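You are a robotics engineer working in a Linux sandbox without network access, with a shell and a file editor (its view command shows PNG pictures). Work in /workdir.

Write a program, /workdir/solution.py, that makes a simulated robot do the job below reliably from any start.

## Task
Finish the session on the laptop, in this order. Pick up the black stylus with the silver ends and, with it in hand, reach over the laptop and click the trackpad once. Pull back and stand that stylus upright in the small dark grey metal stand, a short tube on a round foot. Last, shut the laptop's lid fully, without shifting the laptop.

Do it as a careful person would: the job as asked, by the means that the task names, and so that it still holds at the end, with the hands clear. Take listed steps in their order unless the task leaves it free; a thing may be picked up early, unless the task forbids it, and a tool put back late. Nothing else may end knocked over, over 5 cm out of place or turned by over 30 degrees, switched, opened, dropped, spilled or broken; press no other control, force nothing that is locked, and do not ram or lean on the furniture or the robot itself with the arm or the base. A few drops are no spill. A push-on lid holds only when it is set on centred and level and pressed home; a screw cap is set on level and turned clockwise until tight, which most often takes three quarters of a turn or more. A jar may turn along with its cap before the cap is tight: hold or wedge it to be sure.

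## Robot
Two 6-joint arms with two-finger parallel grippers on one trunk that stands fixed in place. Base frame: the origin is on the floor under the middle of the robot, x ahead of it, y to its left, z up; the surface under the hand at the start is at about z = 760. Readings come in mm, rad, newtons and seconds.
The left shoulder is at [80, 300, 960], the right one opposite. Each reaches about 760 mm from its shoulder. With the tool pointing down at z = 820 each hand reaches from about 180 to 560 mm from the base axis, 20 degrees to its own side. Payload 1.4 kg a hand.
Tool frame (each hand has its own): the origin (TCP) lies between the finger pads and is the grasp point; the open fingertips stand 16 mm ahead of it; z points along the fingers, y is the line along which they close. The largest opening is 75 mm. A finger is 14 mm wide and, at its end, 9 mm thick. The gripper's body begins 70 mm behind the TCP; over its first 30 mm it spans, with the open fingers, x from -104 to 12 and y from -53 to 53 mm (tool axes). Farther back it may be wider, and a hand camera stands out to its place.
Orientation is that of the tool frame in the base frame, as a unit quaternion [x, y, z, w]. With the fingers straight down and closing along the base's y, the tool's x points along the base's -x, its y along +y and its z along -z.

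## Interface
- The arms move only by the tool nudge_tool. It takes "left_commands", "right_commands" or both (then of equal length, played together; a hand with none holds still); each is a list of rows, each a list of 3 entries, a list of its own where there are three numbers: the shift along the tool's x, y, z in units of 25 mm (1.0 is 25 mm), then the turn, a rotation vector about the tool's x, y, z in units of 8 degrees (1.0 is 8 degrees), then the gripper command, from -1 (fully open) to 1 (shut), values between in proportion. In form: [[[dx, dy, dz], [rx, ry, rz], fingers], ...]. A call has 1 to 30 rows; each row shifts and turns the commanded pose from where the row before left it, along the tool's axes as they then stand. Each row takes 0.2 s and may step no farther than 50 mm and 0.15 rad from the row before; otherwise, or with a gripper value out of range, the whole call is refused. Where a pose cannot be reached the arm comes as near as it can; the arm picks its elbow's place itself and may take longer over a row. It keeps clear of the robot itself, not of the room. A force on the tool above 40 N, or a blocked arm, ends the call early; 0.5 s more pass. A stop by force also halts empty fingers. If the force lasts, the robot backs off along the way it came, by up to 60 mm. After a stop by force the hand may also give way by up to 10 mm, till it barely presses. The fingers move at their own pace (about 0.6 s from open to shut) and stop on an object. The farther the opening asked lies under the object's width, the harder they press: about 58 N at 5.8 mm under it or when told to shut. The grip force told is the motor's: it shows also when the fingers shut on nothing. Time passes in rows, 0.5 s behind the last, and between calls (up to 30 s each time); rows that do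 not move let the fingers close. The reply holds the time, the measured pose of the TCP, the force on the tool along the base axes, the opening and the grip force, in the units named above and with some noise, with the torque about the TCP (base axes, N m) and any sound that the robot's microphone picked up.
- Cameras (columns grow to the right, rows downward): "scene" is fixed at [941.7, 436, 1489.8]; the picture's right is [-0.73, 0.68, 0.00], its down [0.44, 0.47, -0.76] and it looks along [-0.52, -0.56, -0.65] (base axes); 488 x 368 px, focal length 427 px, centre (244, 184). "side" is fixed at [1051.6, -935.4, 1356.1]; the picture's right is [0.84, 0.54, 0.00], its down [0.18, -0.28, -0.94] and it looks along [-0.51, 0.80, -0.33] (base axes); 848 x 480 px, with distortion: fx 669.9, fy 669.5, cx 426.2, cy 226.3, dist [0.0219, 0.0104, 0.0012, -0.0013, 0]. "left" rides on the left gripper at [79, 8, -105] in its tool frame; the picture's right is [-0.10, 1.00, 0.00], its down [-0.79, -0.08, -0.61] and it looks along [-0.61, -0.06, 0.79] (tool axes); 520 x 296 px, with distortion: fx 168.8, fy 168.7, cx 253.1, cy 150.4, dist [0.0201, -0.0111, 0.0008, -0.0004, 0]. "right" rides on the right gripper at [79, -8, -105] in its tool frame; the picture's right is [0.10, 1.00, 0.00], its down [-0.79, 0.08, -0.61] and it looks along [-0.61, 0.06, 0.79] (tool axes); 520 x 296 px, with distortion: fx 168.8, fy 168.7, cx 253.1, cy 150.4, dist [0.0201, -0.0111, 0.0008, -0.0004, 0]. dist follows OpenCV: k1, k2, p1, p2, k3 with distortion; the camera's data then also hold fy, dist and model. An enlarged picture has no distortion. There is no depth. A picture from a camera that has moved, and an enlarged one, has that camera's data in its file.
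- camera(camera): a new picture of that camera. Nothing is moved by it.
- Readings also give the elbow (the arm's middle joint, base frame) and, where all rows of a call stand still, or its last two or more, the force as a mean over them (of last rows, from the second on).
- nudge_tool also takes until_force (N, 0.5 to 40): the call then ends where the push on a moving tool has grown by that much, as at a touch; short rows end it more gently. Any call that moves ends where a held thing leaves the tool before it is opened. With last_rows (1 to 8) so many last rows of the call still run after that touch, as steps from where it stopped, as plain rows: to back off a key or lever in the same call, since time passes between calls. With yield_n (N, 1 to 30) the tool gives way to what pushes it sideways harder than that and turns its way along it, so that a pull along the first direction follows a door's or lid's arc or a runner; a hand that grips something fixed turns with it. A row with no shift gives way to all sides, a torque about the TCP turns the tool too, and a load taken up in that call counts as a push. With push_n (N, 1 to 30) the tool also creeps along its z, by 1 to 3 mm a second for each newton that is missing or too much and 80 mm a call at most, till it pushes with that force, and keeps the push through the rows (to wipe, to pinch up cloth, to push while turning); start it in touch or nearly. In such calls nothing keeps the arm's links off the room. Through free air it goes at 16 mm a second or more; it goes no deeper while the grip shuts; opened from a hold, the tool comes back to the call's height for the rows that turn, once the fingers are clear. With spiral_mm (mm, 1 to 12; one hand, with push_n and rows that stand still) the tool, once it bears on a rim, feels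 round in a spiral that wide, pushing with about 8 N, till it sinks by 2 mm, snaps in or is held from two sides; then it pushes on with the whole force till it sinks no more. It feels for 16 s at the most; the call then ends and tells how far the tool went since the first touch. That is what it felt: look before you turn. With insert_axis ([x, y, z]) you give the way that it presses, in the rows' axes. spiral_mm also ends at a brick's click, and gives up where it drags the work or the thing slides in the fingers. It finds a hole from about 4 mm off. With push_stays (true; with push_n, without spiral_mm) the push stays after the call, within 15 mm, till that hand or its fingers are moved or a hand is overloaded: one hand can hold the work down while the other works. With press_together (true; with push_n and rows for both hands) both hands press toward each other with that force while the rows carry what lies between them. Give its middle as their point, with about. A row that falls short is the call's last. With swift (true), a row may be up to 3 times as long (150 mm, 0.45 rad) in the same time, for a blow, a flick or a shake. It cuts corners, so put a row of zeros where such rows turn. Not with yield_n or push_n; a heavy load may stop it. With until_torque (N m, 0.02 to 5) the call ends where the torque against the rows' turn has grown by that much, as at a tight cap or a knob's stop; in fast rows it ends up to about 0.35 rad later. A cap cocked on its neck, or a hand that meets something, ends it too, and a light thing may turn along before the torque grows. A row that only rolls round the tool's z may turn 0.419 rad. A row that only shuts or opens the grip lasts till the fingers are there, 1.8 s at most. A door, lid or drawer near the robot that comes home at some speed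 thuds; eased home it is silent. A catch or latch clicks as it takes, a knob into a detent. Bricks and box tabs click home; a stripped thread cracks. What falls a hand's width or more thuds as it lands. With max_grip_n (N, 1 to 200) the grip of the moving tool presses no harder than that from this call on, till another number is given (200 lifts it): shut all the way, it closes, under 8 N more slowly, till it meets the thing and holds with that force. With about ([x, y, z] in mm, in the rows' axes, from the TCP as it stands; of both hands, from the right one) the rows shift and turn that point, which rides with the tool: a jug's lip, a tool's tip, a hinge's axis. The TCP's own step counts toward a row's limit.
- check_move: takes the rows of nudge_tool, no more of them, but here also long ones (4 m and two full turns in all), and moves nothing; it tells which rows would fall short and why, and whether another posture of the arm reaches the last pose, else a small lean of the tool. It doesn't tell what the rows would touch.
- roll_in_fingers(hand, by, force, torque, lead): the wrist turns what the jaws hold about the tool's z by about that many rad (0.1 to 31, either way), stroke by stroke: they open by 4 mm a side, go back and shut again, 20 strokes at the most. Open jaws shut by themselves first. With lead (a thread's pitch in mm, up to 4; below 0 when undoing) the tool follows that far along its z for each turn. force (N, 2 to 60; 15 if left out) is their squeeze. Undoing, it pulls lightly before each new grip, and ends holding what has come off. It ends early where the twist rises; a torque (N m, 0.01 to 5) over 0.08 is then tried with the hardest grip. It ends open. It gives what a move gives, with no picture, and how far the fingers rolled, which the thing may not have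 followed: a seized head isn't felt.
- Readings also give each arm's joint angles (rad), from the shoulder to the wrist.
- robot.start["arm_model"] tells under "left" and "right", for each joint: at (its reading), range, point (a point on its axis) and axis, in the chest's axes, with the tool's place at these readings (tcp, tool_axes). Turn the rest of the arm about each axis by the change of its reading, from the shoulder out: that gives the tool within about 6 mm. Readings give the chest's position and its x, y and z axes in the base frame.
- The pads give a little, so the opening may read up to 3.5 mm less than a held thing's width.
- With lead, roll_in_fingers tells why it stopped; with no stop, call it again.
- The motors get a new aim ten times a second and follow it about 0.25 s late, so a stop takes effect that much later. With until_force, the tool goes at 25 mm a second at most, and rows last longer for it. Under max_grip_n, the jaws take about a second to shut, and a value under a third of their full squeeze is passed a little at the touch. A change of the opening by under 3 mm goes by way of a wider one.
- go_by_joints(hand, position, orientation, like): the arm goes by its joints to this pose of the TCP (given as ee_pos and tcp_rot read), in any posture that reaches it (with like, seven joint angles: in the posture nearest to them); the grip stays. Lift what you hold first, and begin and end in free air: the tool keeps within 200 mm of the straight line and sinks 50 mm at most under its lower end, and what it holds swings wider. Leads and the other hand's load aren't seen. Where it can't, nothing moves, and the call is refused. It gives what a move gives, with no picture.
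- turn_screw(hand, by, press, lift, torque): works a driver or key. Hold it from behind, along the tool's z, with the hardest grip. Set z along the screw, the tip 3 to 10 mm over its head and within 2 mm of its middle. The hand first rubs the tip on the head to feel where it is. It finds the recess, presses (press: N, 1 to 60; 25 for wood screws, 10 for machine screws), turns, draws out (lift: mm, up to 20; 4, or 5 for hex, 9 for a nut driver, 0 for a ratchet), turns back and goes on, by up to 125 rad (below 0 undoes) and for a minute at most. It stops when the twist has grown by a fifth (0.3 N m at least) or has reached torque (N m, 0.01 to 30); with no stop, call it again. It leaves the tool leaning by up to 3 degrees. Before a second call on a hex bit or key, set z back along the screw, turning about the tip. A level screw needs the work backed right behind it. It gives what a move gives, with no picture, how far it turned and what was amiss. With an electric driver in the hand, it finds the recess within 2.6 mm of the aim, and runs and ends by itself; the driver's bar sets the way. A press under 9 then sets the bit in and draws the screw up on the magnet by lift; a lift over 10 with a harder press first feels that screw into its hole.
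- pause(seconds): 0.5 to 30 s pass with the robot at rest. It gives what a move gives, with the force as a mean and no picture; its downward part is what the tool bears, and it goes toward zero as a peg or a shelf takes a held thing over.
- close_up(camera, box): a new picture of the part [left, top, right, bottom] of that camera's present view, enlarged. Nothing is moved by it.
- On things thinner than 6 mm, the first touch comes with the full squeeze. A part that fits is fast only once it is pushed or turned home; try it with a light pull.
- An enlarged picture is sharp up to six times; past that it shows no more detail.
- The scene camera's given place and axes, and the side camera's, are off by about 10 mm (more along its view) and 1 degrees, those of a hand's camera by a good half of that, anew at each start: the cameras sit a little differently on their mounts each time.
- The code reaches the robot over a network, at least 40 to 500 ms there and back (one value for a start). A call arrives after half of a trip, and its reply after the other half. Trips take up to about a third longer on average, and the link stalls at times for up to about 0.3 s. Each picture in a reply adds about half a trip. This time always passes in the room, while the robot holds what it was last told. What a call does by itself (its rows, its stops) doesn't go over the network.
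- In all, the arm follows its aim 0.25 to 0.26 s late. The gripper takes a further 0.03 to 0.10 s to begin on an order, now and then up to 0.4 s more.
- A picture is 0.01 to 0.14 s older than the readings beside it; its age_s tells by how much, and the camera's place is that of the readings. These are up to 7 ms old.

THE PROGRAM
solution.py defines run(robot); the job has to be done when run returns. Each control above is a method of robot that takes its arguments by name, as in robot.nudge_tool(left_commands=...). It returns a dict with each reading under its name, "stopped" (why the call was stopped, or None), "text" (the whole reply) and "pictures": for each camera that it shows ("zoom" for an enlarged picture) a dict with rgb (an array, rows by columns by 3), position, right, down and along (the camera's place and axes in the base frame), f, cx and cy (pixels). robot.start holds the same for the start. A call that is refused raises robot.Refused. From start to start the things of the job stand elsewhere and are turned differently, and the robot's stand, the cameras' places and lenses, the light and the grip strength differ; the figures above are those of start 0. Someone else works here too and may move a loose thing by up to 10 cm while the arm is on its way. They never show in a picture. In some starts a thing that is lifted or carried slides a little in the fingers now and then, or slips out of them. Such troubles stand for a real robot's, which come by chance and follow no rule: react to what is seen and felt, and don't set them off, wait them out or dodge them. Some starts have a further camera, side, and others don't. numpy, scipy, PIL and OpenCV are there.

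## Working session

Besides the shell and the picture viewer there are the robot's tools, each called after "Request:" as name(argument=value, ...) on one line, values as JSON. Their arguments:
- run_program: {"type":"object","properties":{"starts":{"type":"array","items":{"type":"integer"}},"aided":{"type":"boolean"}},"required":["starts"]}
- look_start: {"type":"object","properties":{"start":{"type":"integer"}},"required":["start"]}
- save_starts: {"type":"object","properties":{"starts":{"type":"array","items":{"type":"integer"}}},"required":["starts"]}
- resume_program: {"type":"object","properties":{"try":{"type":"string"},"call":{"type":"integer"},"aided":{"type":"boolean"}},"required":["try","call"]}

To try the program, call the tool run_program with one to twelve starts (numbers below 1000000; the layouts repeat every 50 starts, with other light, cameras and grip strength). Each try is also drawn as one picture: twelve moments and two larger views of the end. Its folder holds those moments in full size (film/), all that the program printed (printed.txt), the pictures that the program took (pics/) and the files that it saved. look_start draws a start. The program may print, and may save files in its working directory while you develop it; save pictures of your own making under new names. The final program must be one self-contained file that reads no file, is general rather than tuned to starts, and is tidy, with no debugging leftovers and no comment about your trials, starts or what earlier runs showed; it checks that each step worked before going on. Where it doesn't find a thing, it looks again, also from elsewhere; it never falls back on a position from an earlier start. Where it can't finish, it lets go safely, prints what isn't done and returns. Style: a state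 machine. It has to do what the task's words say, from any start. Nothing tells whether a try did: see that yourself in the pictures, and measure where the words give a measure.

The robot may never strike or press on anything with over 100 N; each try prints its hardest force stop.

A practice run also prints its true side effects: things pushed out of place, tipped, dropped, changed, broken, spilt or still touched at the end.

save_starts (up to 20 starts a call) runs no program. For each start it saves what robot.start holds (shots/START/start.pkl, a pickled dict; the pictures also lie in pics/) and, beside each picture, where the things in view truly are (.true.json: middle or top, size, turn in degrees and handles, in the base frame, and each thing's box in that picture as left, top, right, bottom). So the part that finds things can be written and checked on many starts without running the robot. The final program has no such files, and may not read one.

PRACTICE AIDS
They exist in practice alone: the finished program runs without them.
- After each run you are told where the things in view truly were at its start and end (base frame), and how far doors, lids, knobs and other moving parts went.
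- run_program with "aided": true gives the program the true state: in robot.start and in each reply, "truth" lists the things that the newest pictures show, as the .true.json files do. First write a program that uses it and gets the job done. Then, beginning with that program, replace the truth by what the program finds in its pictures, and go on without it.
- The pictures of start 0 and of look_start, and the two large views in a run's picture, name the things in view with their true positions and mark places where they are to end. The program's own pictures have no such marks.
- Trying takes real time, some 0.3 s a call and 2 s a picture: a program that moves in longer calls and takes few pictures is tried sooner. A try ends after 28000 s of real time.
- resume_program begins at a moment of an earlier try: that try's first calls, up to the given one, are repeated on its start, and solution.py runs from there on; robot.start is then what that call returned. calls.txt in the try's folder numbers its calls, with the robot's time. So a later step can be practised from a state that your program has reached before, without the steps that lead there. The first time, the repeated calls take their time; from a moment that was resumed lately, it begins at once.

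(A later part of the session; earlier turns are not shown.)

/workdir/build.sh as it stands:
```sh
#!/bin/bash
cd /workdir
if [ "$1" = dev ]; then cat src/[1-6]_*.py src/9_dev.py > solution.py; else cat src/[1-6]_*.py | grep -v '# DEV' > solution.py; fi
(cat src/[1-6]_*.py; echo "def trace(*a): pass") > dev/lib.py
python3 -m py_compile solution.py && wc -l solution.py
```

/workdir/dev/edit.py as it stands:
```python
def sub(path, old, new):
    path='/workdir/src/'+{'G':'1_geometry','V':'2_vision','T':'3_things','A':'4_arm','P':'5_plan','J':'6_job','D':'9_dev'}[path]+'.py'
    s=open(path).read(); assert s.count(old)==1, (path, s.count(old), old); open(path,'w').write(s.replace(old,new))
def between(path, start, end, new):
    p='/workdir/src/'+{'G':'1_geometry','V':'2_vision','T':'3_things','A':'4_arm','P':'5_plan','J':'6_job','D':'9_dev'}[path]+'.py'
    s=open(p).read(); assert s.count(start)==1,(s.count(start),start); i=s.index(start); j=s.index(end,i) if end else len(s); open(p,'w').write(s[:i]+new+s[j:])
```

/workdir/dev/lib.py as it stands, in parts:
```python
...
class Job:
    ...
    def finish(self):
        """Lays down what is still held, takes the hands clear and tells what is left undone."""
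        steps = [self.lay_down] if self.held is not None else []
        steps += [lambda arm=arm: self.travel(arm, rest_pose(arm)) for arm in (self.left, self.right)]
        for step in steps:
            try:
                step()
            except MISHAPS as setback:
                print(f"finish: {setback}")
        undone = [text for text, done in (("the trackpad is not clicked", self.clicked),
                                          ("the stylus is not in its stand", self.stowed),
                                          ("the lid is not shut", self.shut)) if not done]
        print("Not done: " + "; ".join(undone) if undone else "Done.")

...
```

Request:
run_program(starts=[50,51,53,54,55,56,58,63], aided=false)

```text
start 50: the program ran to its end; ended at 243 s after 128 calls; force stops 0; side effects: none; picture: runs/026_start50/film.png
truly, at the start (base frame, mm): stylus middle [434.0, 238.0, 765.0], turned -169.0 degrees; trackpad middle [485.0, -150.0, 768.0], slid to -0.0 (shut 0.0, open 1.0); stylus stand top [728.0, 62.0, 768.0], turned 97.0 degrees; laptop lid middle [677.0, -150.0, 880.0], turned to 95.7 degrees (shut 0.0, open 105.0); right ctrl key middle [547.0, -221.0, 771.0], slid to -0.0 (shut 0.0, open 1.0); right shift key middle [566.0, -267.0, 771.0], slid to -0.0 (shut 0.0, open 1.0); menu key middle [547.0, -202.0, 771.0], slid to -0.0 (shut 0.0, open 1.0); slash key middle [566.0, -236.0, 771.0], slid to -0.0 (shut 0.0, open 1.0); full stop key middle [566.0, -217.0, 771.0], slid to -0.0 (shut 0.0, open 1.0); enter key middle [585.0, -271.0, 772.0], slid to -0.0 (shut 0.0, open 1.0); right alt key middle [547.0, -183.0, 771.0], slid to -0.0 (shut 0.0, open 1.0); quote key middle [585.0, -245.0, 772.0], slid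 to -0.0 (shut 0.0, open 1.0); comma key middle [566.0, -198.0, 771.0], slid to -0.0 (shut 0.0, open 1.0); semicolon key middle [585.0, -226.0, 772.0], slid to -0.0 (shut 0.0, open 1.0); backslash key middle [604.0, -279.0, 772.0], slid to -0.0 (shut 0.0, open 1.0); letter m key middle [566.0, -179.0, 771.0], slid to -0.0 (shut 0.0, open 1.0)
truly, at the end (base frame, mm): stylus middle [728.0, 67.0, 829.0], turned 103.0 degrees; trackpad middle [485.0, -150.0, 768.0], slid to -0.0 (shut 0.0, open 1.0); stylus stand top [728.0, 62.0, 768.0], turned 97.0 degrees; laptop lid middle [548.0, -150.0, 774.0], turned to -0.0 degrees (shut 0.0, open 105.0); down arrow key middle [542.0, -260.0, 771.0], slid to -0.0 (shut 0.0, open 1.0); left arrow key middle [542.0, -240.0, 771.0], slid to -0.0 (shut 0.0, open 1.0); right ctrl key middle [547.0, -221.0, 771.0], slid to -0.0 (shut 0.0, open 1.0); right shift key middle [566.0, -267.0, 771.0], slid to -0.0 (shut 0.0, open 1.0); menu key middle [547.0, -202.0, 771.0], slid to -0.0 (shut 0.0, open 1.0); slash key middle [566.0, -236.0, 771.0], slid to -0.0 (shut 0.0, open 1.0); enter key middle [585.0, -271.0, 772.0], slid to -0.0 (shut 0.0, open 1.0); full stop key middle [566.0, -217.0, 771.0], slid to -0.0 (shut 0.0, open 1.0); right alt key middle [547.0, -183.0, 771.0], slid to -0.0 (shut 0.0, open 1.0); quote key middle [585.0, -245.0, 772.0], slid to -0.0 (shut 0.0, open 1.0); comma key middle [566.0, -198.0, 771.0], slid to -0.0 (shut 0.0, open 1.0); semicolon key middle [585.0, -226.0, 772.0], slid to -0.0 (shut 0.0, open 1.0)
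truly, parts that move: trackpad slides from 0 (shut) to 1 (open) mm: -0 at the start, -0 to 0.6 on the way, -0 at the end; laptop lid turns from 0 (shut) to 105 (open) degrees: 95.7 at the start, -0 to 95.8 on the way, -0 at the end; right ctrl key slides from 0 (shut) to 1 (open) mm: -0 at the start, -0 to -0 on the way, -0 at the end; right shift key slides from 0 (shut) to 1 (open) mm: -0 at the start, -0 to -0 on the way, -0 at the end; menu key slides from 0 (shut) to 1 (open) mm: -0 at the start, -0 to -0 on the way, -0 at the end; slash key slides from 0 (shut) to 1 (open) mm: -0 at the start, -0 to -0 on the way, -0 at the end; full stop key slides from 0 (shut) to 1 (open) mm: -0 at the start, -0 to -0 on the way, -0 at the end; enter key slides from 0 (shut) to 1 (open) mm: -0 at the start, -0 to -0 on the way, -0 at the end
Done.

start 51: the program ran to its end; ended at 161 s after 99 calls; force stops 0; side effects: none; picture: runs/026_start51/film.png
truly, at the start (base frame, mm): stylus middle [433.0, 195.0, 765.0], turned 79.0 degrees; trackpad middle [485.0, -50.0, 768.0], slid to -0.0 (shut 0.0, open 1.0); stylus stand top [649.0, 261.0, 768.0], turned 120.0 degrees; laptop lid middle [677.0, -50.0, 880.0], turned to 95.7 degrees (shut 0.0, open 105.0); right shift key middle [566.0, -167.0, 771.0], slid to -0.0 (shut 0.0, open 1.0); enter key middle [585.0, -171.0, 772.0], slid to -0.0 (shut 0.0, open 1.0); right ctrl key middle [547.0, -121.0, 771.0], slid to -0.0 (shut 0.0, open 1.0); memory card middle [612.0, -208.0, 769.0], turned 0.0 degrees; slash key middle [566.0, -136.0, 771.0], slid to -0.0 (shut 0.0, open 1.0); menu key middle [547.0, -102.0, 771.0], slid to -0.0 (shut 0.0, open 1.0); full stop key middle [566.0, -117.0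, 771.0], slid to -0.0 (shut 0.0, open 1.0); stylus stand middle [649.0, 261.0, 785.0], turned 120.0 degrees; semicolon key middle [585.0, -126.0, 772.0], slid to -0.0 (shut 0.0, open 1.0); flash drive middle [639.0, -211.0, 769.0], turned 0.0 degrees; backspace key middle [624.0, -174.0, 773.0], slid to -0.0 (shut 0.0, open 1.0); right alt key middle [547.0, -83.0, 771.0], slid to -0.0 (shut 0.0, open 1.0)
truly, at the end (base frame, mm): stylus middle [647.0, 263.0, 829.0], turned -168.0 degrees; trackpad middle [485.0, -50.0, 768.0], slid to -0.0 (shut 0.0, open 1.0); stylus stand top [649.0, 261.0, 768.0], turned 120.0 degrees; laptop lid middle [548.0, -50.0, 774.0], turned to -0.0 degrees (shut 0.0, open 105.0); right arrow key middle [542.0, -179.0, 771.0], slid to -0.0 (shut 0.0, open 1.0); down arrow key middle [542.0, -160.0, 771.0], slid to -0.0 (shut 0.0, open 1.0); up arrow key middle [551.0, -160.0, 771.0], slid to -0.0 (shut 0.0, open 1.0); left arrow key middle [542.0, -140.0, 771.0], slid to -0.0 (shut 0.0, open 1.0); right shift key middle [566.0, -167.0, 771.0], slid to -0.0 (shut 0.0, open 1.0); enter key middle [585.0, -171.0, 772.0], slid to -0.0 (shut 0.0, open 1.0); right ctrl key middle [547.0, -121.0, 771.0], slid to -0.0 (shut 0.0, open 1.0); slash key middle [566.0, -136.0, 771.0], slid to -0.0 (shut 0.0, open 1.0); memory card middle [611.0, -208.0, 769.0], turned 0.0 degrees; backslash key middle [604.0, -179.0, 772.0], slid to -0.0 (shut 0.0, open 1.0); menu key middle [547.0, -102.0, 771.0], slid to -0.0 (shut 0.0, open 1.0); quote key middle [585.0, -145.0, 772.0], slid to -0.0 (shut 0.0, open 1.0)
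truly, parts that move: trackpad slides from 0 (shut) to 1 (open) mm: -0 at the start, -0 to 0.6 on the way, -0 at the end; laptop lid turns from 0 (shut) to 105 (open) degrees: 95.7 at the start, -0 to 95.7 on the way, -0 at the end; right shift key slides from 0 (shut) to 1 (open) mm: -0 at the start, -0 to -0 on the way, -0 at the end; enter key slides from 0 (shut) to 1 (open) mm: -0 at the start, -0 to -0 on the way, -0 at the end; right ctrl key slides from 0 (shut) to 1 (open) mm: -0 at the start, -0 to -0 on the way, -0 at the end; slash key slides from 0 (shut) to 1 (open) mm: -0 at the start, -0 to -0 on the way, -0 at the end; menu key slides from 0 (shut) to 1 (open) mm: -0 at the start, -0 to -0 on the way, -0 at the end; full stop key slides from 0 (shut) to 1 (open) mm: -0 at the start, -0 to -0 on the way, -0 at the end
Done.

start 53: the program ran to its end; ended at 210 s after 134 calls; force stops 0; side effects: none; picture: runs/026_start53/film.png
truly, at the start (base frame, mm): stylus middle [586.0, 99.0, 765.0], turned 15.0 degrees; trackpad middle [485.0, -100.0, 768.0], slid to -0.0 (shut 0.0, open 1.0); stylus stand top [744.0, 209.0, 768.0], turned -82.0 degrees; laptop lid middle [677.0, -100.0, 880.0], turned to 95.7 degrees (shut 0.0, open 105.0); right shift key middle [566.0, -217.0, 771.0], slid to -0.0 (shut 0.0, open 1.0); right ctrl key middle [547.0, -171.0, 771.0], slid to -0.0 (shut 0.0, open 1.0); enter key middle [585.0, -221.0, 772.0], slid to -0.0 (shut 0.0, open 1.0); slash key middle [566.0, -186.0, 771.0], slid to -0.0 (shut 0.0, open 1.0); menu key middle [547.0, -152.0, 771.0], slid to -0.0 (shut 0.0, open 1.0); full stop key middle [566.0, -167.0, 771.0], slid to -0.0 (shut 0.0, open 1.0); backslash key middle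 [604.0, -229.0, 772.0], slid to -0.0 (shut 0.0, open 1.0); memory card middle [612.0, -258.0, 769.0], turned 0.0 degrees; right alt key middle [547.0, -133.0, 771.0], slid to -0.0 (shut 0.0, open 1.0); right bracket key middle [604.0, -210.0, 772.0], slid to -0.0 (shut 0.0, open 1.0); comma key middle [566.0, -148.0, 771.0], slid to -0.0 (shut 0.0, open 1.0); backspace key middle [624.0, -224.0, 773.0], slid to -0.0 (shut 0.0, open 1.0)
truly, at the end (base frame, mm): stylus middle [742.0, 209.0, 829.0], turned -142.0 degrees; trackpad middle [485.0, -100.0, 768.0], slid to -0.0 (shut 0.0, open 1.0); stylus stand top [744.0, 209.0, 768.0], turned -81.0 degrees; laptop lid middle [548.0, -100.0, 774.0], turned to -0.0 degrees (shut 0.0, open 105.0); right arrow key middle [542.0, -229.0, 771.0], slid to -0.0 (shut 0.0, open 1.0); down arrow key middle [542.0, -210.0, 771.0], slid to -0.0 (shut 0.0, open 1.0); up arrow key middle [551.0, -210.0, 771.0], slid to -0.0 (shut 0.0, open 1.0); left arrow key middle [542.0, -190.0, 771.0], slid to -0.0 (shut 0.0, open 1.0); right shift key middle [566.0, -217.0, 771.0], slid to -0.0 (shut 0.0, open 1.0); right ctrl key middle [547.0, -171.0, 771.0], slid to -0.0 (shut 0.0, open 1.0); enter key middle [585.0, -221.0, 772.0], slid to -0.0 (shut 0.0, open 1.0); slash key middle [566.0, -186.0, 771.0], slid to -0.0 (shut 0.0, open 1.0); menu key middle [547.0, -152.0, 771.0], slid to -0.0 (shut 0.0, open 1.0); full stop key middle [566.0, -167.0, 771.0], slid to -0.0 (shut 0.0, open 1.0); quote key middle [585.0, -195.0, 772.0], slid to -0.0 (shut 0.0, open 1.0); backslash key middle [604.0, -229.0, 772.0], slid to -0.0 (shut 0.0, open 1.0)
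truly, parts that move: trackpad slides from 0 (shut) to 1 (open) mm: -0 at the start, -0 to 0.6 on the way, -0 at the end; laptop lid turns from 0 (shut) to 105 (open) degrees: 95.7 at the start, -0 to 95.7 on the way, -0 at the end; right shift key slides from 0 (shut) to 1 (open) mm: -0 at the start, -0 to -0 on the way, -0 at the end; right ctrl key slides from 0 (shut) to 1 (open) mm: -0 at the start, -0 to -0 on the way, -0 at the end; enter key slides from 0 (shut) to 1 (open) mm: -0 at the start, -0 to -0 on the way, -0 at the end; slash key slides from 0 (shut) to 1 (open) mm: -0 at the start, -0 to -0 on the way, -0 at the end; menu key slides from 0 (shut) to 1 (open) mm: -0 at the start, -0 to -0 on the way, -0 at the end; full stop key slides from 0 (shut) to 1 (open) mm: -0 at the start, -0 to -0 on the way, -0 at the end
Done.

start 54: the program ran to its end; ended at 143 s after 95 calls; force stops 0; side effects: none; picture: runs/026_start54/film.png
truly, at the start (base frame, mm): stylus middle [428.0, 366.0, 765.0], turned -104.0 degrees; trackpad middle [385.0, -50.0, 768.0], slid to -0.0 (shut 0.0, open 1.0); stylus stand top [544.0, 241.0, 768.0], turned 84.0 degrees; laptop lid middle [577.0, -50.0, 880.0], turned to 95.7 degrees (shut 0.0, open 105.0); right arrow key middle [442.0, -179.0, 771.0], slid to -0.0 (shut 0.0, open 1.0); down arrow key middle [442.0, -160.0, 771.0], slid to -0.0 (shut 0.0, open 1.0); right shift key middle [466.0, -167.0, 771.0], slid to -0.0 (shut 0.0, open 1.0); up arrow key middle [451.0, -160.0, 771.0], slid to -0.0 (shut 0.0, open 1.0); enter key middle [485.0, -171.0, 772.0], slid to -0.0 (shut 0.0, open 1.0); stylus stand middle [544.0, 241.0, 785.0], turned 84.0 degrees; backslash key middle [504.0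, -179.0, 772.0], slid to -0.0 (shut 0.0, open 1.0); left arrow key middle [442.0, -140.0, 771.0], slid to -0.0 (shut 0.0, open 1.0); flash drive middle [539.0, -211.0, 769.0], turned 0.0 degrees; right bracket key middle [504.0, -160.0, 772.0], slid to -0.0 (shut 0.0, open 1.0); backspace key middle [524.0, -174.0, 773.0], slid to -0.0 (shut 0.0, open 1.0); quote key middle [485.0, -145.0, 772.0], slid to -0.0 (shut 0.0, open 1.0)
truly, at the end (base frame, mm): stylus middle [544.0, 240.0, 829.0], turned -59.0 degrees; trackpad middle [385.0, -50.0, 768.0], slid to -0.0 (shut 0.0, open 1.0); stylus stand top [543.0, 240.0, 768.0], turned 83.0 degrees; laptop lid middle [448.0, -50.0, 774.0], turned to -0.0 degrees (shut 0.0, open 105.0); down arrow key middle [442.0, -160.0, 771.0], slid to -0.0 (shut 0.0, open 1.0); right shift key middle [466.0, -167.0, 771.0], slid to -0.0 (shut 0.0, open 1.0); left arrow key middle [442.0, -140.0, 771.0], slid to -0.0 (shut 0.0, open 1.0); enter key middle [485.0, -171.0, 772.0], slid to -0.0 (shut 0.0, open 1.0); memory card middle [511.0, -208.0, 769.0], turned 0.0 degrees; slash key middle [466.0, -136.0, 771.0], slid to -0.0 (shut 0.0, open 1.0); right ctrl key middle [447.0, -121.0, 771.0], slid to -0.0 (shut 0.0, open 1.0); quote key middle [485.0, -145.0, 772.0], slid to -0.0 (shut 0.0, open 1.0); flash drive middle [538.0, -211.0, 769.0], turned 0.0 degrees; stylus stand middle [543.0, 240.0, 785.0], turned 83.0 degrees; right bracket key middle [504.0, -160.0, 772.0], slid to -0.0 (shut 0.0, open 1.0); backspace key middle [523.0, -174.0, 773.0], slid to -0.0 (shut 0.0, open 1.0)
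truly, parts that move: trackpad slides from 0 (shut) to 1 (open) mm: -0 at the start, -0 to 0.6 on the way, -0 at the end; laptop lid turns from 0 (shut) to 105 (open) degrees: 95.7 at the start, -0 to 95.7 on the way, -0 at the end; right arrow key slides from 0 (shut) to 1 (open) mm: -0 at the start, -0 to -0 on the way, -0 at the end; down arrow key slides from 0 (shut) to 1 (open) mm: -0 at the start, -0 to -0 on the way, -0 at the end; right shift key slides from 0 (shut) to 1 (open) mm: -0 at the start, -0 to -0 on the way, -0 at the end; up arrow key slides from 0 (shut) to 1 (open) mm: -0 at the start, -0 to -0 on the way, -0 at the end; enter key slides from 0 (shut) to 1 (open) mm: -0 at the start, -0 to -0 on the way, -0 at the end; backslash key slides from 0 (shut) to 1 (open) mm: -0 at the start, -0 to -0 on the way, -0 at the end
Done.

start 55: the program ran to its end; ended at 163 s after 96 calls; force stops 0; side effects: none; picture: runs/026_start55/film.png
truly, at the start (base frame, mm): stylus middle [443.0, 322.0, 765.0], turned 74.0 degrees; trackpad middle [435.0, -100.0, 768.0], slid to -0.0 (shut 0.0, open 1.0); stylus stand top [551.0, 308.0, 768.0], turned -62.0 degrees; laptop lid middle [627.0, -100.0, 880.0], turned to 95.7 degrees (shut 0.0, open 105.0); right arrow key middle [492.0, -229.0, 771.0], slid to -0.0 (shut 0.0, open 1.0); down arrow key middle [492.0, -210.0, 771.0], slid to -0.0 (shut 0.0, open 1.0); right shift key middle [516.0, -217.0, 771.0], slid to -0.0 (shut 0.0, open 1.0); left arrow key middle [492.0, -190.0, 771.0], slid to -0.0 (shut 0.0, open 1.0); enter key middle [535.0, -221.0, 772.0], slid to -0.0 (shut 0.0, open 1.0); stylus stand middle [551.0, 308.0, 785.0], turned -62.0 degrees; right ctrl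 key middle [497.0, -171.0, 771.0], slid to -0.0 (shut 0.0, open 1.0); slash key middle [516.0, -186.0, 771.0], slid to -0.0 (shut 0.0, open 1.0); memory card middle [562.0, -258.0, 769.0], turned 0.0 degrees; backslash key middle [554.0, -229.0, 772.0], slid to -0.0 (shut 0.0, open 1.0); quote key middle [535.0, -195.0, 772.0], slid to -0.0 (shut 0.0, open 1.0); full stop key middle [516.0, -167.0, 771.0], slid to -0.0 (shut 0.0, open 1.0)
truly, at the end (base frame, mm): stylus middle [549.0, 306.0, 829.0], turned -108.0 degrees; trackpad middle [435.0, -100.0, 768.0], slid to -0.0 (shut 0.0, open 1.0); stylus stand top [550.0, 306.0, 768.0], turned -62.0 degrees; laptop lid middle [498.0, -100.0, 774.0], turned to -0.0 degrees (shut 0.0, open 105.0); stylus stand middle [550.0, 306.0, 785.0], turned -62.0 degrees; left arrow key middle [492.0, -190.0, 771.0], slid to -0.0 (shut 0.0, open 1.0); right shift key middle [516.0, -217.0, 771.0], slid to -0.0 (shut 0.0, open 1.0); right ctrl key middle [497.0, -171.0, 771.0], slid to -0.0 (shut 0.0, open 1.0); enter key middle [535.0, -221.0, 772.0], slid to -0.0 (shut 0.0, open 1.0); slash key middle [516.0, -186.0, 771.0], slid to -0.0 (shut 0.0, open 1.0); menu key middle [497.0, -152.0, 771.0], slid to -0.0 (shut 0.0, open 1.0); quote key middle [535.0, -195.0, 772.0], slid to -0.0 (shut 0.0, open 1.0); full stop key middle [516.0, -167.0, 771.0], slid to -0.0 (shut 0.0, open 1.0); memory card middle [561.0, -258.0, 769.0], turned 0.0 degrees; right alt key middle [497.0, -133.0, 771.0], slid to -0.0 (shut 0.0, open 1.0); right bracket key middle [554.0, -210.0, 772.0], slid to -0.0 (shut 0.0, open 1.0)
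truly, parts that move: trackpad slides from 0 (shut) to 1 (open) mm: -0 at the start, -0 to 0.6 on the way, -0 at the end; laptop lid turns from 0 (shut) to 105 (open) degrees: 95.7 at the start, -0 to 95.7 on the way, -0 at the end; right arrow key slides from 0 (shut) to 1 (open) mm: -0 at the start, -0 to -0 on the way, -0 at the end; down arrow key slides from 0 (shut) to 1 (open) mm: -0 at the start, -0 to -0 on the way, -0 at the end; right shift key slides from 0 (shut) to 1 (open) mm: -0 at the start, -0 to -0 on the way, -0 at the end; left arrow key slides from 0 (shut) to 1 (open) mm: -0 at the start, -0 to -0 on the way, -0 at the end; enter key slides from 0 (shut) to 1 (open) mm: -0 at the start, -0 to -0 on the way, -0 at the end; right ctrl key slides from 0 (shut) to 1 (open) mm: -0 at the start, -0 to -0 on the way, -0 at the end
Done.

start 56: the program ran to its end; ended at 159 s after 101 calls; force stops 0; side effects: none; picture: runs/026_start56/film.png
truly, at the start (base frame, mm): stylus middle [512.0, 157.0, 765.0], turned -126.0 degrees; trackpad middle [485.0, -100.0, 768.0], slid to -0.0 (shut 0.0, open 1.0); stylus stand top [576.0, 269.0, 768.0], turned 160.0 degrees; laptop lid middle [677.0, -100.0, 880.0], turned to 95.7 degrees (shut 0.0, open 105.0); right arrow key middle [542.0, -229.0, 771.0], slid to -0.0 (shut 0.0, open 1.0); down arrow key middle [542.0, -210.0, 771.0], slid to -0.0 (shut 0.0, open 1.0); up arrow key middle [551.0, -210.0, 771.0], slid to -0.0 (shut 0.0, open 1.0); left arrow key middle [542.0, -190.0, 771.0], slid to -0.0 (shut 0.0, open 1.0); stylus stand middle [576.0, 269.0, 785.0], turned 160.0 degrees; right shift key middle [566.0, -217.0, 771.0], slid to -0.0 (shut 0.0, open 1.0);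 right ctrl key middle [547.0, -171.0, 771.0], slid to -0.0 (shut 0.0, open 1.0); slash key middle [566.0, -186.0, 771.0], slid to -0.0 (shut 0.0, open 1.0); enter key middle [585.0, -221.0, 772.0], slid to -0.0 (shut 0.0, open 1.0); menu key middle [547.0, -152.0, 771.0], slid to -0.0 (shut 0.0, open 1.0); full stop key middle [566.0, -167.0, 771.0], slid to -0.0 (shut 0.0, open 1.0); quote key middle [585.0, -195.0, 772.0], slid to -0.0 (shut 0.0, open 1.0)
truly, at the end (base frame, mm): stylus middle [574.0, 270.0, 829.0], turned -173.0 degrees; trackpad middle [485.0, -100.0, 768.0], slid to -0.0 (shut 0.0, open 1.0); stylus stand top [576.0, 269.0, 768.0], turned 160.0 degrees; laptop lid middle [548.0, -100.0, 774.0], turned to -0.0 degrees (shut 0.0, open 105.0); stylus stand middle [576.0, 269.0, 785.0], turned 160.0 degrees; down arrow key middle [542.0, -210.0, 771.0], slid to -0.0 (shut 0.0, open 1.0); left arrow key middle [542.0, -190.0, 771.0], slid to -0.0 (shut 0.0, open 1.0); right shift key middle [566.0, -217.0, 771.0], slid to -0.0 (shut 0.0, open 1.0); right ctrl key middle [547.0, -171.0, 771.0], slid to -0.0 (shut 0.0, open 1.0); enter key middle [585.0, -221.0, 772.0], slid to -0.0 (shut 0.0, open 1.0); slash key middle [566.0, -186.0, 771.0], slid to -0.0 (shut 0.0, open 1.0); menu key middle [547.0, -152.0, 771.0], slid to -0.0 (shut 0.0, open 1.0); full stop key middle [566.0, -167.0, 771.0], slid to -0.0 (shut 0.0, open 1.0); quote key middle [585.0, -195.0, 772.0], slid to -0.0 (shut 0.0, open 1.0); backslash key middle [604.0, -229.0, 772.0], slid to -0.0 (shut 0.0, open 1.0); memory card middle [611.0, -258.0, 769.0], turned 0.0 degrees
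truly, parts that move: trackpad slides from 0 (shut) to 1 (open) mm: -0 at the start, -0 to 0.6 on the way, -0 at the end; laptop lid turns from 0 (shut) to 105 (open) degrees: 95.7 at the start, -0 to 95.7 on the way, -0 at the end; right arrow key slides from 0 (shut) to 1 (open) mm: -0 at the start, -0 to -0 on the way, -0 at the end; down arrow key slides from 0 (shut) to 1 (open) mm: -0 at the start, -0 to -0 on the way, -0 at the end; up arrow key slides from 0 (shut) to 1 (open) mm: -0 at the start, -0 to -0 on the way, -0 at the end; left arrow key slides from 0 (shut) to 1 (open) mm: -0 at the start, -0 to -0 on the way, -0 at the end; right shift key slides from 0 (shut) to 1 (open) mm: -0 at the start, -0 to -0 on the way, -0 at the end; right ctrl key slides from 0 (shut) to 1 (open) mm: -0 at the start, -0 to -0 on the way, -0 at the end
Done.

start 58: the program ran to its end; ended at 170 s after 96 calls; force stops 0; side effects: none; picture: runs/026_start58/film.png
truly, at the start (base frame, mm): stylus middle [321.0, 193.0, 765.0], turned 28.0 degrees; trackpad middle [435.0, -150.0, 768.0], slid to -0.0 (shut 0.0, open 1.0); stylus stand top [556.0, 243.0, 768.0], turned -82.0 degrees; laptop lid middle [627.0, -150.0, 880.0], turned to 95.7 degrees (shut 0.0, open 105.0); right arrow key middle [492.0, -279.0, 771.0], slid to -0.0 (shut 0.0, open 1.0); down arrow key middle [492.0, -260.0, 771.0], slid to -0.0 (shut 0.0, open 1.0); up arrow key middle [501.0, -260.0, 771.0], slid to -0.0 (shut 0.0, open 1.0); left arrow key middle [492.0, -240.0, 771.0], slid to -0.0 (shut 0.0, open 1.0); right shift key middle [516.0, -267.0, 771.0], slid to -0.0 (shut 0.0, open 1.0); right ctrl key middle [497.0, -221.0, 771.0], slid to -0.0 (shut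 0.0, open 1.0); slash key middle [516.0, -236.0, 771.0], slid to -0.0 (shut 0.0, open 1.0); enter key middle [535.0, -271.0, 772.0], slid to -0.0 (shut 0.0, open 1.0); menu key middle [497.0, -202.0, 771.0], slid to -0.0 (shut 0.0, open 1.0); full stop key middle [516.0, -217.0, 771.0], slid to -0.0 (shut 0.0, open 1.0); quote key middle [535.0, -245.0, 772.0], slid to -0.0 (shut 0.0, open 1.0); right alt key middle [497.0, -183.0, 771.0], slid to -0.0 (shut 0.0, open 1.0)
truly, at the end (base frame, mm): stylus middle [553.0, 245.0, 829.0], turned 178.0 degrees; trackpad middle [435.0, -150.0, 768.0], slid to -0.0 (shut 0.0, open 1.0); stylus stand top [556.0, 243.0, 768.0], turned -82.0 degrees; laptop lid middle [498.0, -150.0, 774.0], turned to -0.0 degrees (shut 0.0, open 105.0); right arrow key middle [492.0, -279.0, 771.0], slid to -0.0 (shut 0.0, open 1.0); down arrow key middle [492.0, -260.0, 771.0], slid to -0.0 (shut 0.0, open 1.0); up arrow key middle [501.0, -260.0, 771.0], slid to -0.0 (shut 0.0, open 1.0); left arrow key middle [492.0, -240.0, 771.0], slid to -0.0 (shut 0.0, open 1.0); right shift key middle [516.0, -267.0, 771.0], slid to -0.0 (shut 0.0, open 1.0); right ctrl key middle [497.0, -221.0, 771.0], slid to -0.0 (shut 0.0, open 1.0); slash key middle [516.0, -236.0, 771.0], slid to -0.0 (shut 0.0, open 1.0); menu key middle [497.0, -202.0, 771.0], slid to -0.0 (shut 0.0, open 1.0); enter key middle [535.0, -271.0, 772.0], slid to -0.0 (shut 0.0, open 1.0); full stop key middle [516.0, -217.0, 771.0], slid to -0.0 (shut 0.0, open 1.0); right alt key middle [497.0, -183.0, 771.0], slid to -0.0 (shut 0.0, open 1.0); quote key middle [535.0, -245.0, 772.0], slid to -0.0 (shut 0.0, open 1.0)
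truly, parts that move: trackpad slides from 0 (shut) to 1 (open) mm: -0 at the start, -0 to 0.6 on the way, -0 at the end; laptop lid turns from 0 (shut) to 105 (open) degrees: 95.7 at the start, -0 to 95.7 on the way, -0 at the end; right arrow key slides from 0 (shut) to 1 (open) mm: -0 at the start, -0 to -0 on the way, -0 at the end; down arrow key slides from 0 (shut) to 1 (open) mm: -0 at the start, -0 to -0 on the way, -0 at the end; up arrow key slides from 0 (shut) to 1 (open) mm: -0 at the start, -0 to -0 on the way, -0 at the end; left arrow key slides from 0 (shut) to 1 (open) mm: -0 at the start, -0 to -0 on the way, -0 at the end; right shift key slides from 0 (shut) to 1 (open) mm: -0 at the start, -0 to -0 on the way, -0 at the end; right ctrl key slides from 0 (shut) to 1 (open) mm: -0 at the start, -0 to -0 on the way, -0 at the end
Done.

start 63: the program ran to its end; ended at 226 s after 124 calls; force stops 0; side effects: none; picture: runs/026_start63/film.png
truly, at the start (base frame, mm): stylus middle [372.0, 170.0, 765.0], turned 130.0 degrees; trackpad middle [435.0, -150.0, 768.0], slid to -0.0 (shut 0.0, open 1.0); stylus stand top [460.0, 159.0, 768.0], turned 161.0 degrees; laptop lid middle [627.0, -150.0, 880.0], turned to 95.7 degrees (shut 0.0, open 105.0); right arrow key middle [492.0, -279.0, 771.0], slid to -0.0 (shut 0.0, open 1.0); right shift key middle [516.0, -267.0, 771.0], slid to -0.0 (shut 0.0, open 1.0); right ctrl key middle [497.0, -221.0, 771.0], slid to -0.0 (shut 0.0, open 1.0); slash key middle [516.0, -236.0, 771.0], slid to -0.0 (shut 0.0, open 1.0); menu key middle [497.0, -202.0, 771.0], slid to -0.0 (shut 0.0, open 1.0); enter key middle [535.0, -271.0, 772.0], slid to -0.0 (shut 0.0, open 1.0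); full stop key middle [516.0, -217.0, 771.0], slid to -0.0 (shut 0.0, open 1.0); quote key middle [535.0, -245.0, 772.0], slid to -0.0 (shut 0.0, open 1.0); right alt key middle [497.0, -183.0, 771.0], slid to -0.0 (shut 0.0, open 1.0); stylus stand middle [460.0, 159.0, 785.0], turned 161.0 degrees; semicolon key middle [535.0, -226.0, 772.0], slid to -0.0 (shut 0.0, open 1.0); comma key middle [516.0, -198.0, 771.0], slid to -0.0 (shut 0.0, open 1.0)
truly, at the end (base frame, mm): stylus middle [458.0, 161.0, 829.0], turned 175.0 degrees; trackpad middle [435.0, -150.0, 768.0], slid to -0.0 (shut 0.0, open 1.0); stylus stand top [460.0, 159.0, 768.0], turned 161.0 degrees; laptop lid middle [498.0, -150.0, 774.0], turned to -0.0 degrees (shut 0.0, open 105.0); left arrow key middle [492.0, -240.0, 771.0], slid to -0.0 (shut 0.0, open 1.0); right shift key middle [516.0, -267.0, 771.0], slid to -0.0 (shut 0.0, open 1.0); right ctrl key middle [497.0, -221.0, 771.0], slid to -0.0 (shut 0.0, open 1.0); slash key middle [516.0, -236.0, 771.0], slid to -0.0 (shut 0.0, open 1.0); stylus stand middle [460.0, 159.0, 785.0], turned 161.0 degrees; menu key middle [497.0, -202.0, 771.0], slid to -0.0 (shut 0.0, open 1.0); enter key middle [535.0, -271.0, 772.0], slid to -0.0 (shut 0.0, open 1.0); full stop key middle [516.0, -217.0, 771.0], slid to -0.0 (shut 0.0, open 1.0); quote key middle [535.0, -245.0, 772.0], slid to -0.0 (shut 0.0, open 1.0); right alt key middle [497.0, -183.0, 771.0], slid to -0.0 (shut 0.0, open 1.0); comma key middle [516.0, -198.0, 771.0], slid to -0.0 (shut 0.0, open 1.0); semicolon key middle [535.0, -226.0, 772.0], slid to -0.0 (shut 0.0, open 1.0)
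truly, parts that move: trackpad slides from 0 (shut) to 1 (open) mm: -0 at the start, -0 to 0.6 on the way, -0 at the end; laptop lid turns from 0 (shut) to 105 (open) degrees: 95.7 at the start, -0 to 95.7 on the way, -0 at the end; right arrow key slides from 0 (shut) to 1 (open) mm: -0 at the start, -0 to -0 on the way, -0 at the end; right shift key slides from 0 (shut) to 1 (open) mm: -0 at the start, -0 to -0 on the way, -0 at the end; right ctrl key slides from 0 (shut) to 1 (open) mm: -0 at the start, -0 to -0 on the way, -0 at the end; slash key slides from 0 (shut) to 1 (open) mm: -0 at the start, -0 to -0 on the way, -0 at the end; menu key slides from 0 (shut) to 1 (open) mm: -0 at the start, -0 to -0 on the way, -0 at the end; enter key slides from 0 (shut) to 1 (open) mm: -0 at the start, -0 to -0 on the way, -0 at the end
Done.
```

```bash
cd /workdir; ls runs/026_start50; sed -n 55,75p runs/026_start50/calls.txt | cut -c1-200; grep -c . runs/026_start50/calls.txt; grep -il click runs/026_start50/* 2>/dev/null
```

```text
calls.txt
film
film.png
pics
printed.txt
solution.py
55 98.0 s nudge_tool
56 99.2 s nudge_tool
57 100.3 s nudge_tool
58 101.5 s nudge_tool
59 102.9 s nudge_tool
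60 106.3 s nudge_tool
61 108.1 s nudge_tool
62 108.4 s close_up
63 108.8 s close_up
64 115.7 s nudge_tool
65 116.0 s close_up
66 116.4 s close_up
67 116.9 s camera
68 120.3 s nudge_tool
69 124.3 s nudge_tool
70 127.5 s nudge_tool
71 134.4 s nudge_tool
72 136.8 s nudge_tool
73 140.4 s nudge_tool
74 141.9 s nudge_tool
75 145.6 s nudge_tool
128
runs/026_start50/solution.py
```

View /workdir/runs/026_start50/film.png

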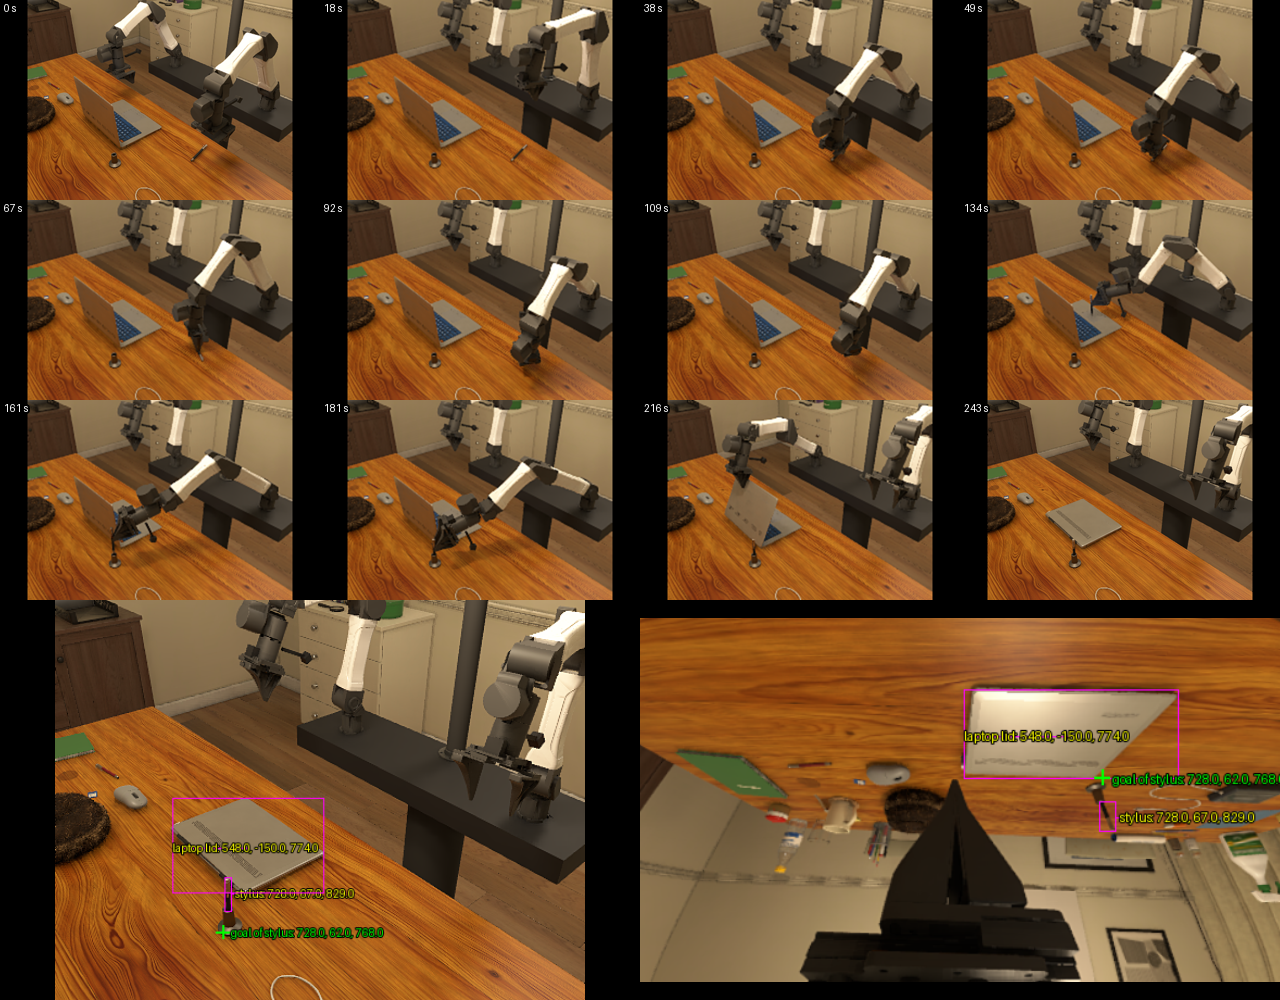

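```bash
cd /workdir; python3 - <<'E'
import sys; sys.path.insert(0,'dev')
from edit import *
sub('J','''        undone = [text for text, done in (("the trackpad is not clicked", self.clicked),
''','''        undone = [text for text, done in (("the trackpad is not clicked", self.clicked),
                                          ("more than one click was heard", self.left.clicks <= 1),
''')
E
./build.sh dev
```

```text
1533 solution.py
```

Request:
run_program(starts=[102,107,109,110,111,112,115,116,118,127,128,130], aided=true)

```text
start 102: the program ran to its end; ended at 215 s after 123 calls; force stops 0; side effects: none; picture: runs/027_start102/film.png
truly, at the start (base frame, mm): stylus middle [361.0, 206.0, 765.0], turned 35.0 degrees; trackpad middle [435.0, -100.0, 768.0], slid to -0.0 (shut 0.0, open 1.0); stylus stand top [666.0, 204.0, 768.0], turned -1.0 degrees; laptop lid middle [627.0, -100.0, 880.0], turned to 95.7 degrees (shut 0.0, open 105.0); right arrow key middle [492.0, -229.0, 771.0], slid to -0.0 (shut 0.0, open 1.0); right shift key middle [516.0, -217.0, 771.0], slid to -0.0 (shut 0.0, open 1.0); enter key middle [535.0, -221.0, 772.0], slid to -0.0 (shut 0.0, open 1.0); right ctrl key middle [497.0, -171.0, 771.0], slid to -0.0 (shut 0.0, open 1.0); slash key middle [516.0, -186.0, 771.0], slid to -0.0 (shut 0.0, open 1.0); memory card middle [562.0, -258.0, 769.0], turned 0.0 degrees; backslash key middle [554.0, -229.0, 772.0], slid to -0.0 (shut 0.0, open 1.0); quote key middle [535.0, -195.0, 772.0], slid to -0.0 (shut 0.0, open 1.0); menu key middle [497.0, -152.0, 771.0], slid to -0.0 (shut 0.0, open 1.0); full stop key middle [516.0, -167.0, 771.0], slid to -0.0 (shut 0.0, open 1.0); right bracket key middle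 [554.0, -210.0, 772.0], slid to -0.0 (shut 0.0, open 1.0); semicolon key middle [535.0, -176.0, 772.0], slid to -0.0 (shut 0.0, open 1.0)
truly, at the end (base frame, mm): stylus middle [664.0, 204.0, 829.0], turned -141.0 degrees; trackpad middle [435.0, -100.0, 768.0], slid to -0.0 (shut 0.0, open 1.0); stylus stand top [666.0, 204.0, 768.0], turned -1.0 degrees; laptop lid middle [498.0, -100.0, 774.0], turned to -0.0 degrees (shut 0.0, open 105.0); right ctrl key middle [497.0, -171.0, 771.0], slid to -0.0 (shut 0.0, open 1.0); menu key middle [497.0, -152.0, 771.0], slid to -0.0 (shut 0.0, open 1.0); memory card middle [561.0, -258.0, 769.0], turned 0.0 degrees; full stop key middle [516.0, -167.0, 771.0], slid to -0.0 (shut 0.0, open 1.0); right alt key middle [497.0, -133.0, 771.0], slid to -0.0 (shut 0.0, open 1.0); comma key middle [516.0, -148.0, 771.0], slid to -0.0 (shut 0.0, open 1.0); letter l key middle [535.0, -157.0, 772.0], slid to -0.0 (shut 0.0, open 1.0); flash drive middle [588.0, -261.0, 769.0], turned 0.0 degrees; letter m key middle [516.0, -129.0, 771.0], slid to -0.0 (shut 0.0, open 1.0); letter k key middle [535.0, -138.0, 772.0], slid to -0.0 (shut 0.0, open 1.0); letter o key middle [554.0, -152.0, 772.0], slid to -0.0 (shut 0.0, open 1.0); letter n key middle [516.0, -110.0, 771.0], slid to -0.0 (shut 0.0, open 1.0)
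truly, parts that move: trackpad slides from 0 (shut) to 1 (open) mm: -0 at the start, -0 to 0.6 on the way, -0 at the end; laptop lid turns from 0 (shut) to 105 (open) degrees: 95.7 at the start, -0 to 95.7 on the way, -0 at the end; right arrow key slides from 0 (shut) to 1 (open) mm: -0 at the start, -0 to -0 on the way, -0 at the end; right shift key slides from 0 (shut) to 1 (open) mm: -0 at the start, -0 to -0 on the way, -0 at the end; enter key slides from 0 (shut) to 1 (open) mm: -0 at the start, -0 to -0 on the way, -0 at the end; right ctrl key slides from 0 (shut) to 1 (open) mm: -0 at the start, -0 to -0 on the way, -0 at the end; slash key slides from 0 (shut) to 1 (open) mm: -0 at the start, -0 to -0 on the way, -0 at the end; backslash key slides from 0 (shut) to 1 (open) mm: -0 at the start, -0 to -0 on the way, -0 at the end
stow: the stand is not where it was
Done.

start 107: the program ran to its end; ended at 266 s after 132 calls; force stops 0; side effects: none; picture: runs/027_start107/film.png
truly, at the start (base frame, mm): stylus middle [430.0, 179.0, 765.0], turned -5.0 degrees; trackpad middle [385.0, -50.0, 768.0], slid to -0.0 (shut 0.0, open 1.0); stylus stand top [626.0, 243.0, 768.0], turned -77.0 degrees; laptop lid middle [577.0, -50.0, 880.0], turned to 95.7 degrees (shut 0.0, open 105.0); right arrow key middle [442.0, -179.0, 771.0], slid to -0.0 (shut 0.0, open 1.0); down arrow key middle [442.0, -160.0, 771.0], slid to -0.0 (shut 0.0, open 1.0); memory card middle [512.0, -208.0, 769.0], turned 0.0 degrees; right shift key middle [466.0, -167.0, 771.0], slid to -0.0 (shut 0.0, open 1.0); up arrow key middle [451.0, -160.0, 771.0], slid to -0.0 (shut 0.0, open 1.0); enter key middle [485.0, -171.0, 772.0], slid to -0.0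 (shut 0.0, open 1.0); backslash key middle [504.0, -179.0, 772.0], slid to -0.0 (shut 0.0, open 1.0); left arrow key middle [442.0, -140.0, 771.0], slid to -0.0 (shut 0.0, open 1.0); flash drive middle [539.0, -211.0, 769.0], turned 0.0 degrees; right bracket key middle [504.0, -160.0, 772.0], slid to -0.0 (shut 0.0, open 1.0); backspace key middle [524.0, -174.0, 773.0], slid to -0.0 (shut 0.0, open 1.0); quote key middle [485.0, -145.0, 772.0], slid to -0.0 (shut 0.0, open 1.0)
truly, at the end (base frame, mm): stylus middle [626.0, 248.0, 829.0], turned 81.0 degrees; trackpad middle [385.0, -50.0, 768.0], slid to -0.0 (shut 0.0, open 1.0); stylus stand top [626.0, 243.0, 768.0], turned -77.0 degrees; laptop lid middle [448.0, -50.0, 774.0], turned to -0.0 degrees (shut 0.0, open 105.0); right arrow key middle [442.0, -179.0, 771.0], slid to -0.0 (shut 0.0, open 1.0); down arrow key middle [442.0, -160.0, 771.0], slid to -0.0 (shut 0.0, open 1.0); up arrow key middle [451.0, -160.0, 771.0], slid to -0.0 (shut 0.0, open 1.0); right shift key middle [466.0, -167.0, 771.0], slid to -0.0 (shut 0.0, open 1.0); left arrow key middle [442.0, -140.0, 771.0], slid to -0.0 (shut 0.0, open 1.0); memory card middle [511.0, -208.0, 769.0], turned 0.0 degrees; enter key middle [485.0, -171.0, 772.0], slid to -0.0 (shut 0.0, open 1.0); backslash key middle [504.0, -179.0, 772.0], slid to -0.0 (shut 0.0, open 1.0); slash key middle [466.0, -136.0, 771.0], slid to -0.0 (shut 0.0, open 1.0); right ctrl key middle [447.0, -121.0, 771.0], slid to -0.0 (shut 0.0, open 1.0); flash drive middle [538.0, -211.0, 769.0], turned 0.0 degrees; quote key middle [485.0, -145.0, 772.0], slid to -0.0 (shut 0.0, open 1.0)
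truly, parts that move: trackpad slides from 0 (shut) to 1 (open) mm: -0 at the start, -0 to 0.6 on the way, -0 at the end; laptop lid turns from 0 (shut) to 105 (open) degrees: 95.7 at the start, -0 to 95.7 on the way, -0 at the end; right arrow key slides from 0 (shut) to 1 (open) mm: -0 at the start, -0 to -0 on the way, -0 at the end; down arrow key slides from 0 (shut) to 1 (open) mm: -0 at the start, -0 to -0 on the way, -0 at the end; right shift key slides from 0 (shut) to 1 (open) mm: -0 at the start, -0 to -0 on the way, -0 at the end; up arrow key slides from 0 (shut) to 1 (open) mm: -0 at the start, -0 to -0 on the way, -0 at the end; enter key slides from 0 (shut) to 1 (open) mm: -0 at the start, -0 to -0 on the way, -0 at the end; backslash key slides from 0 (shut) to 1 (open) mm: -0 at the start, -0 to -0 on the way, -0 at the end
Done.

start 109: the program ran to its end; ended at 207 s after 126 calls; force stops 0; side effects: none; picture: runs/027_start109/film.png
truly, at the start (base frame, mm): stylus middle [408.0, 200.0, 765.0], turned -173.0 degrees; trackpad middle [435.0, -50.0, 768.0], slid to -0.0 (shut 0.0, open 1.0); stylus stand top [590.0, 345.0, 768.0], turned -13.0 degrees; laptop lid middle [627.0, -50.0, 880.0], turned to 95.7 degrees (shut 0.0, open 105.0); right arrow key middle [492.0, -179.0, 771.0], slid to -0.0 (shut 0.0, open 1.0); up arrow key middle [501.0, -160.0, 771.0], slid to -0.0 (shut 0.0, open 1.0); right shift key middle [516.0, -167.0, 771.0], slid to -0.0 (shut 0.0, open 1.0); left arrow key middle [492.0, -140.0, 771.0], slid to -0.0 (shut 0.0, open 1.0); enter key middle [535.0, -171.0, 772.0], slid to -0.0 (shut 0.0, open 1.0); stylus stand middle [590.0, 345.0, 785.0], turned -13.0 degrees; backslash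 key middle [554.0, -179.0, 772.0], slid to -0.0 (shut 0.0, open 1.0); slash key middle [516.0, -136.0, 771.0], slid to -0.0 (shut 0.0, open 1.0); right ctrl key middle [497.0, -121.0, 771.0], slid to -0.0 (shut 0.0, open 1.0); quote key middle [535.0, -145.0, 772.0], slid to -0.0 (shut 0.0, open 1.0); right bracket key middle [554.0, -160.0, 772.0], slid to -0.0 (shut 0.0, open 1.0); backspace key middle [574.0, -174.0, 773.0], slid to -0.0 (shut 0.0, open 1.0)
truly, at the end (base frame, mm): stylus middle [588.0, 345.0, 829.0], turned -120.0 degrees; trackpad middle [435.0, -50.0, 768.0], slid to -0.0 (shut 0.0, open 1.0); stylus stand top [590.0, 345.0, 768.0], turned -13.0 degrees; laptop lid middle [498.0, -50.0, 774.0], turned to -0.0 degrees (shut 0.0, open 105.0); down arrow key middle [492.0, -160.0, 771.0], slid to -0.0 (shut 0.0, open 1.0); right shift key middle [516.0, -167.0, 771.0], slid to -0.0 (shut 0.0, open 1.0); stylus stand middle [590.0, 345.0, 785.0], turned -13.0 degrees; left arrow key middle [492.0, -140.0, 771.0], slid to -0.0 (shut 0.0, open 1.0); enter key middle [535.0, -171.0, 772.0], slid to -0.0 (shut 0.0, open 1.0); memory card middle [561.0, -208.0, 769.0], turned 0.0 degrees; right ctrl key middle [497.0, -121.0, 771.0], slid to -0.0 (shut 0.0, open 1.0); slash key middle [516.0, -136.0, 771.0], slid to -0.0 (shut 0.0, open 1.0); backslash key middle [554.0, -179.0, 772.0], slid to -0.0 (shut 0.0, open 1.0); quote key middle [535.0, -145.0, 772.0], slid to -0.0 (shut 0.0, open 1.0); right bracket key middle [554.0, -160.0, 772.0], slid to -0.0 (shut 0.0, open 1.0); menu key middle [497.0, -102.0, 771.0], slid to -0.0 (shut 0.0, open 1.0)
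truly, parts that move: trackpad slides from 0 (shut) to 1 (open) mm: -0 at the start, -0 to 0.6 on the way, -0 at the end; laptop lid turns from 0 (shut) to 105 (open) degrees: 95.7 at the start, -0 to 95.7 on the way, -0 at the end; right arrow key slides from 0 (shut) to 1 (open) mm: -0 at the start, -0 to -0 on the way, -0 at the end; up arrow key slides from 0 (shut) to 1 (open) mm: -0 at the start, -0 to -0 on the way, -0 at the end; right shift key slides from 0 (shut) to 1 (open) mm: -0 at the start, -0 to -0 on the way, -0 at the end; left arrow key slides from 0 (shut) to 1 (open) mm: -0 at the start, -0 to -0 on the way, -0 at the end; enter key slides from 0 (shut) to 1 (open) mm: -0 at the start, -0 to -0 on the way, -0 at the end; backslash key slides from 0 (shut) to 1 (open) mm: -0 at the start, -0 to -0 on the way, -0 at the end
Done.

start 110: the program ran to its end; ended at 403 s after 228 calls; force stops 0; side effects: none; picture: runs/027_start110/film.png
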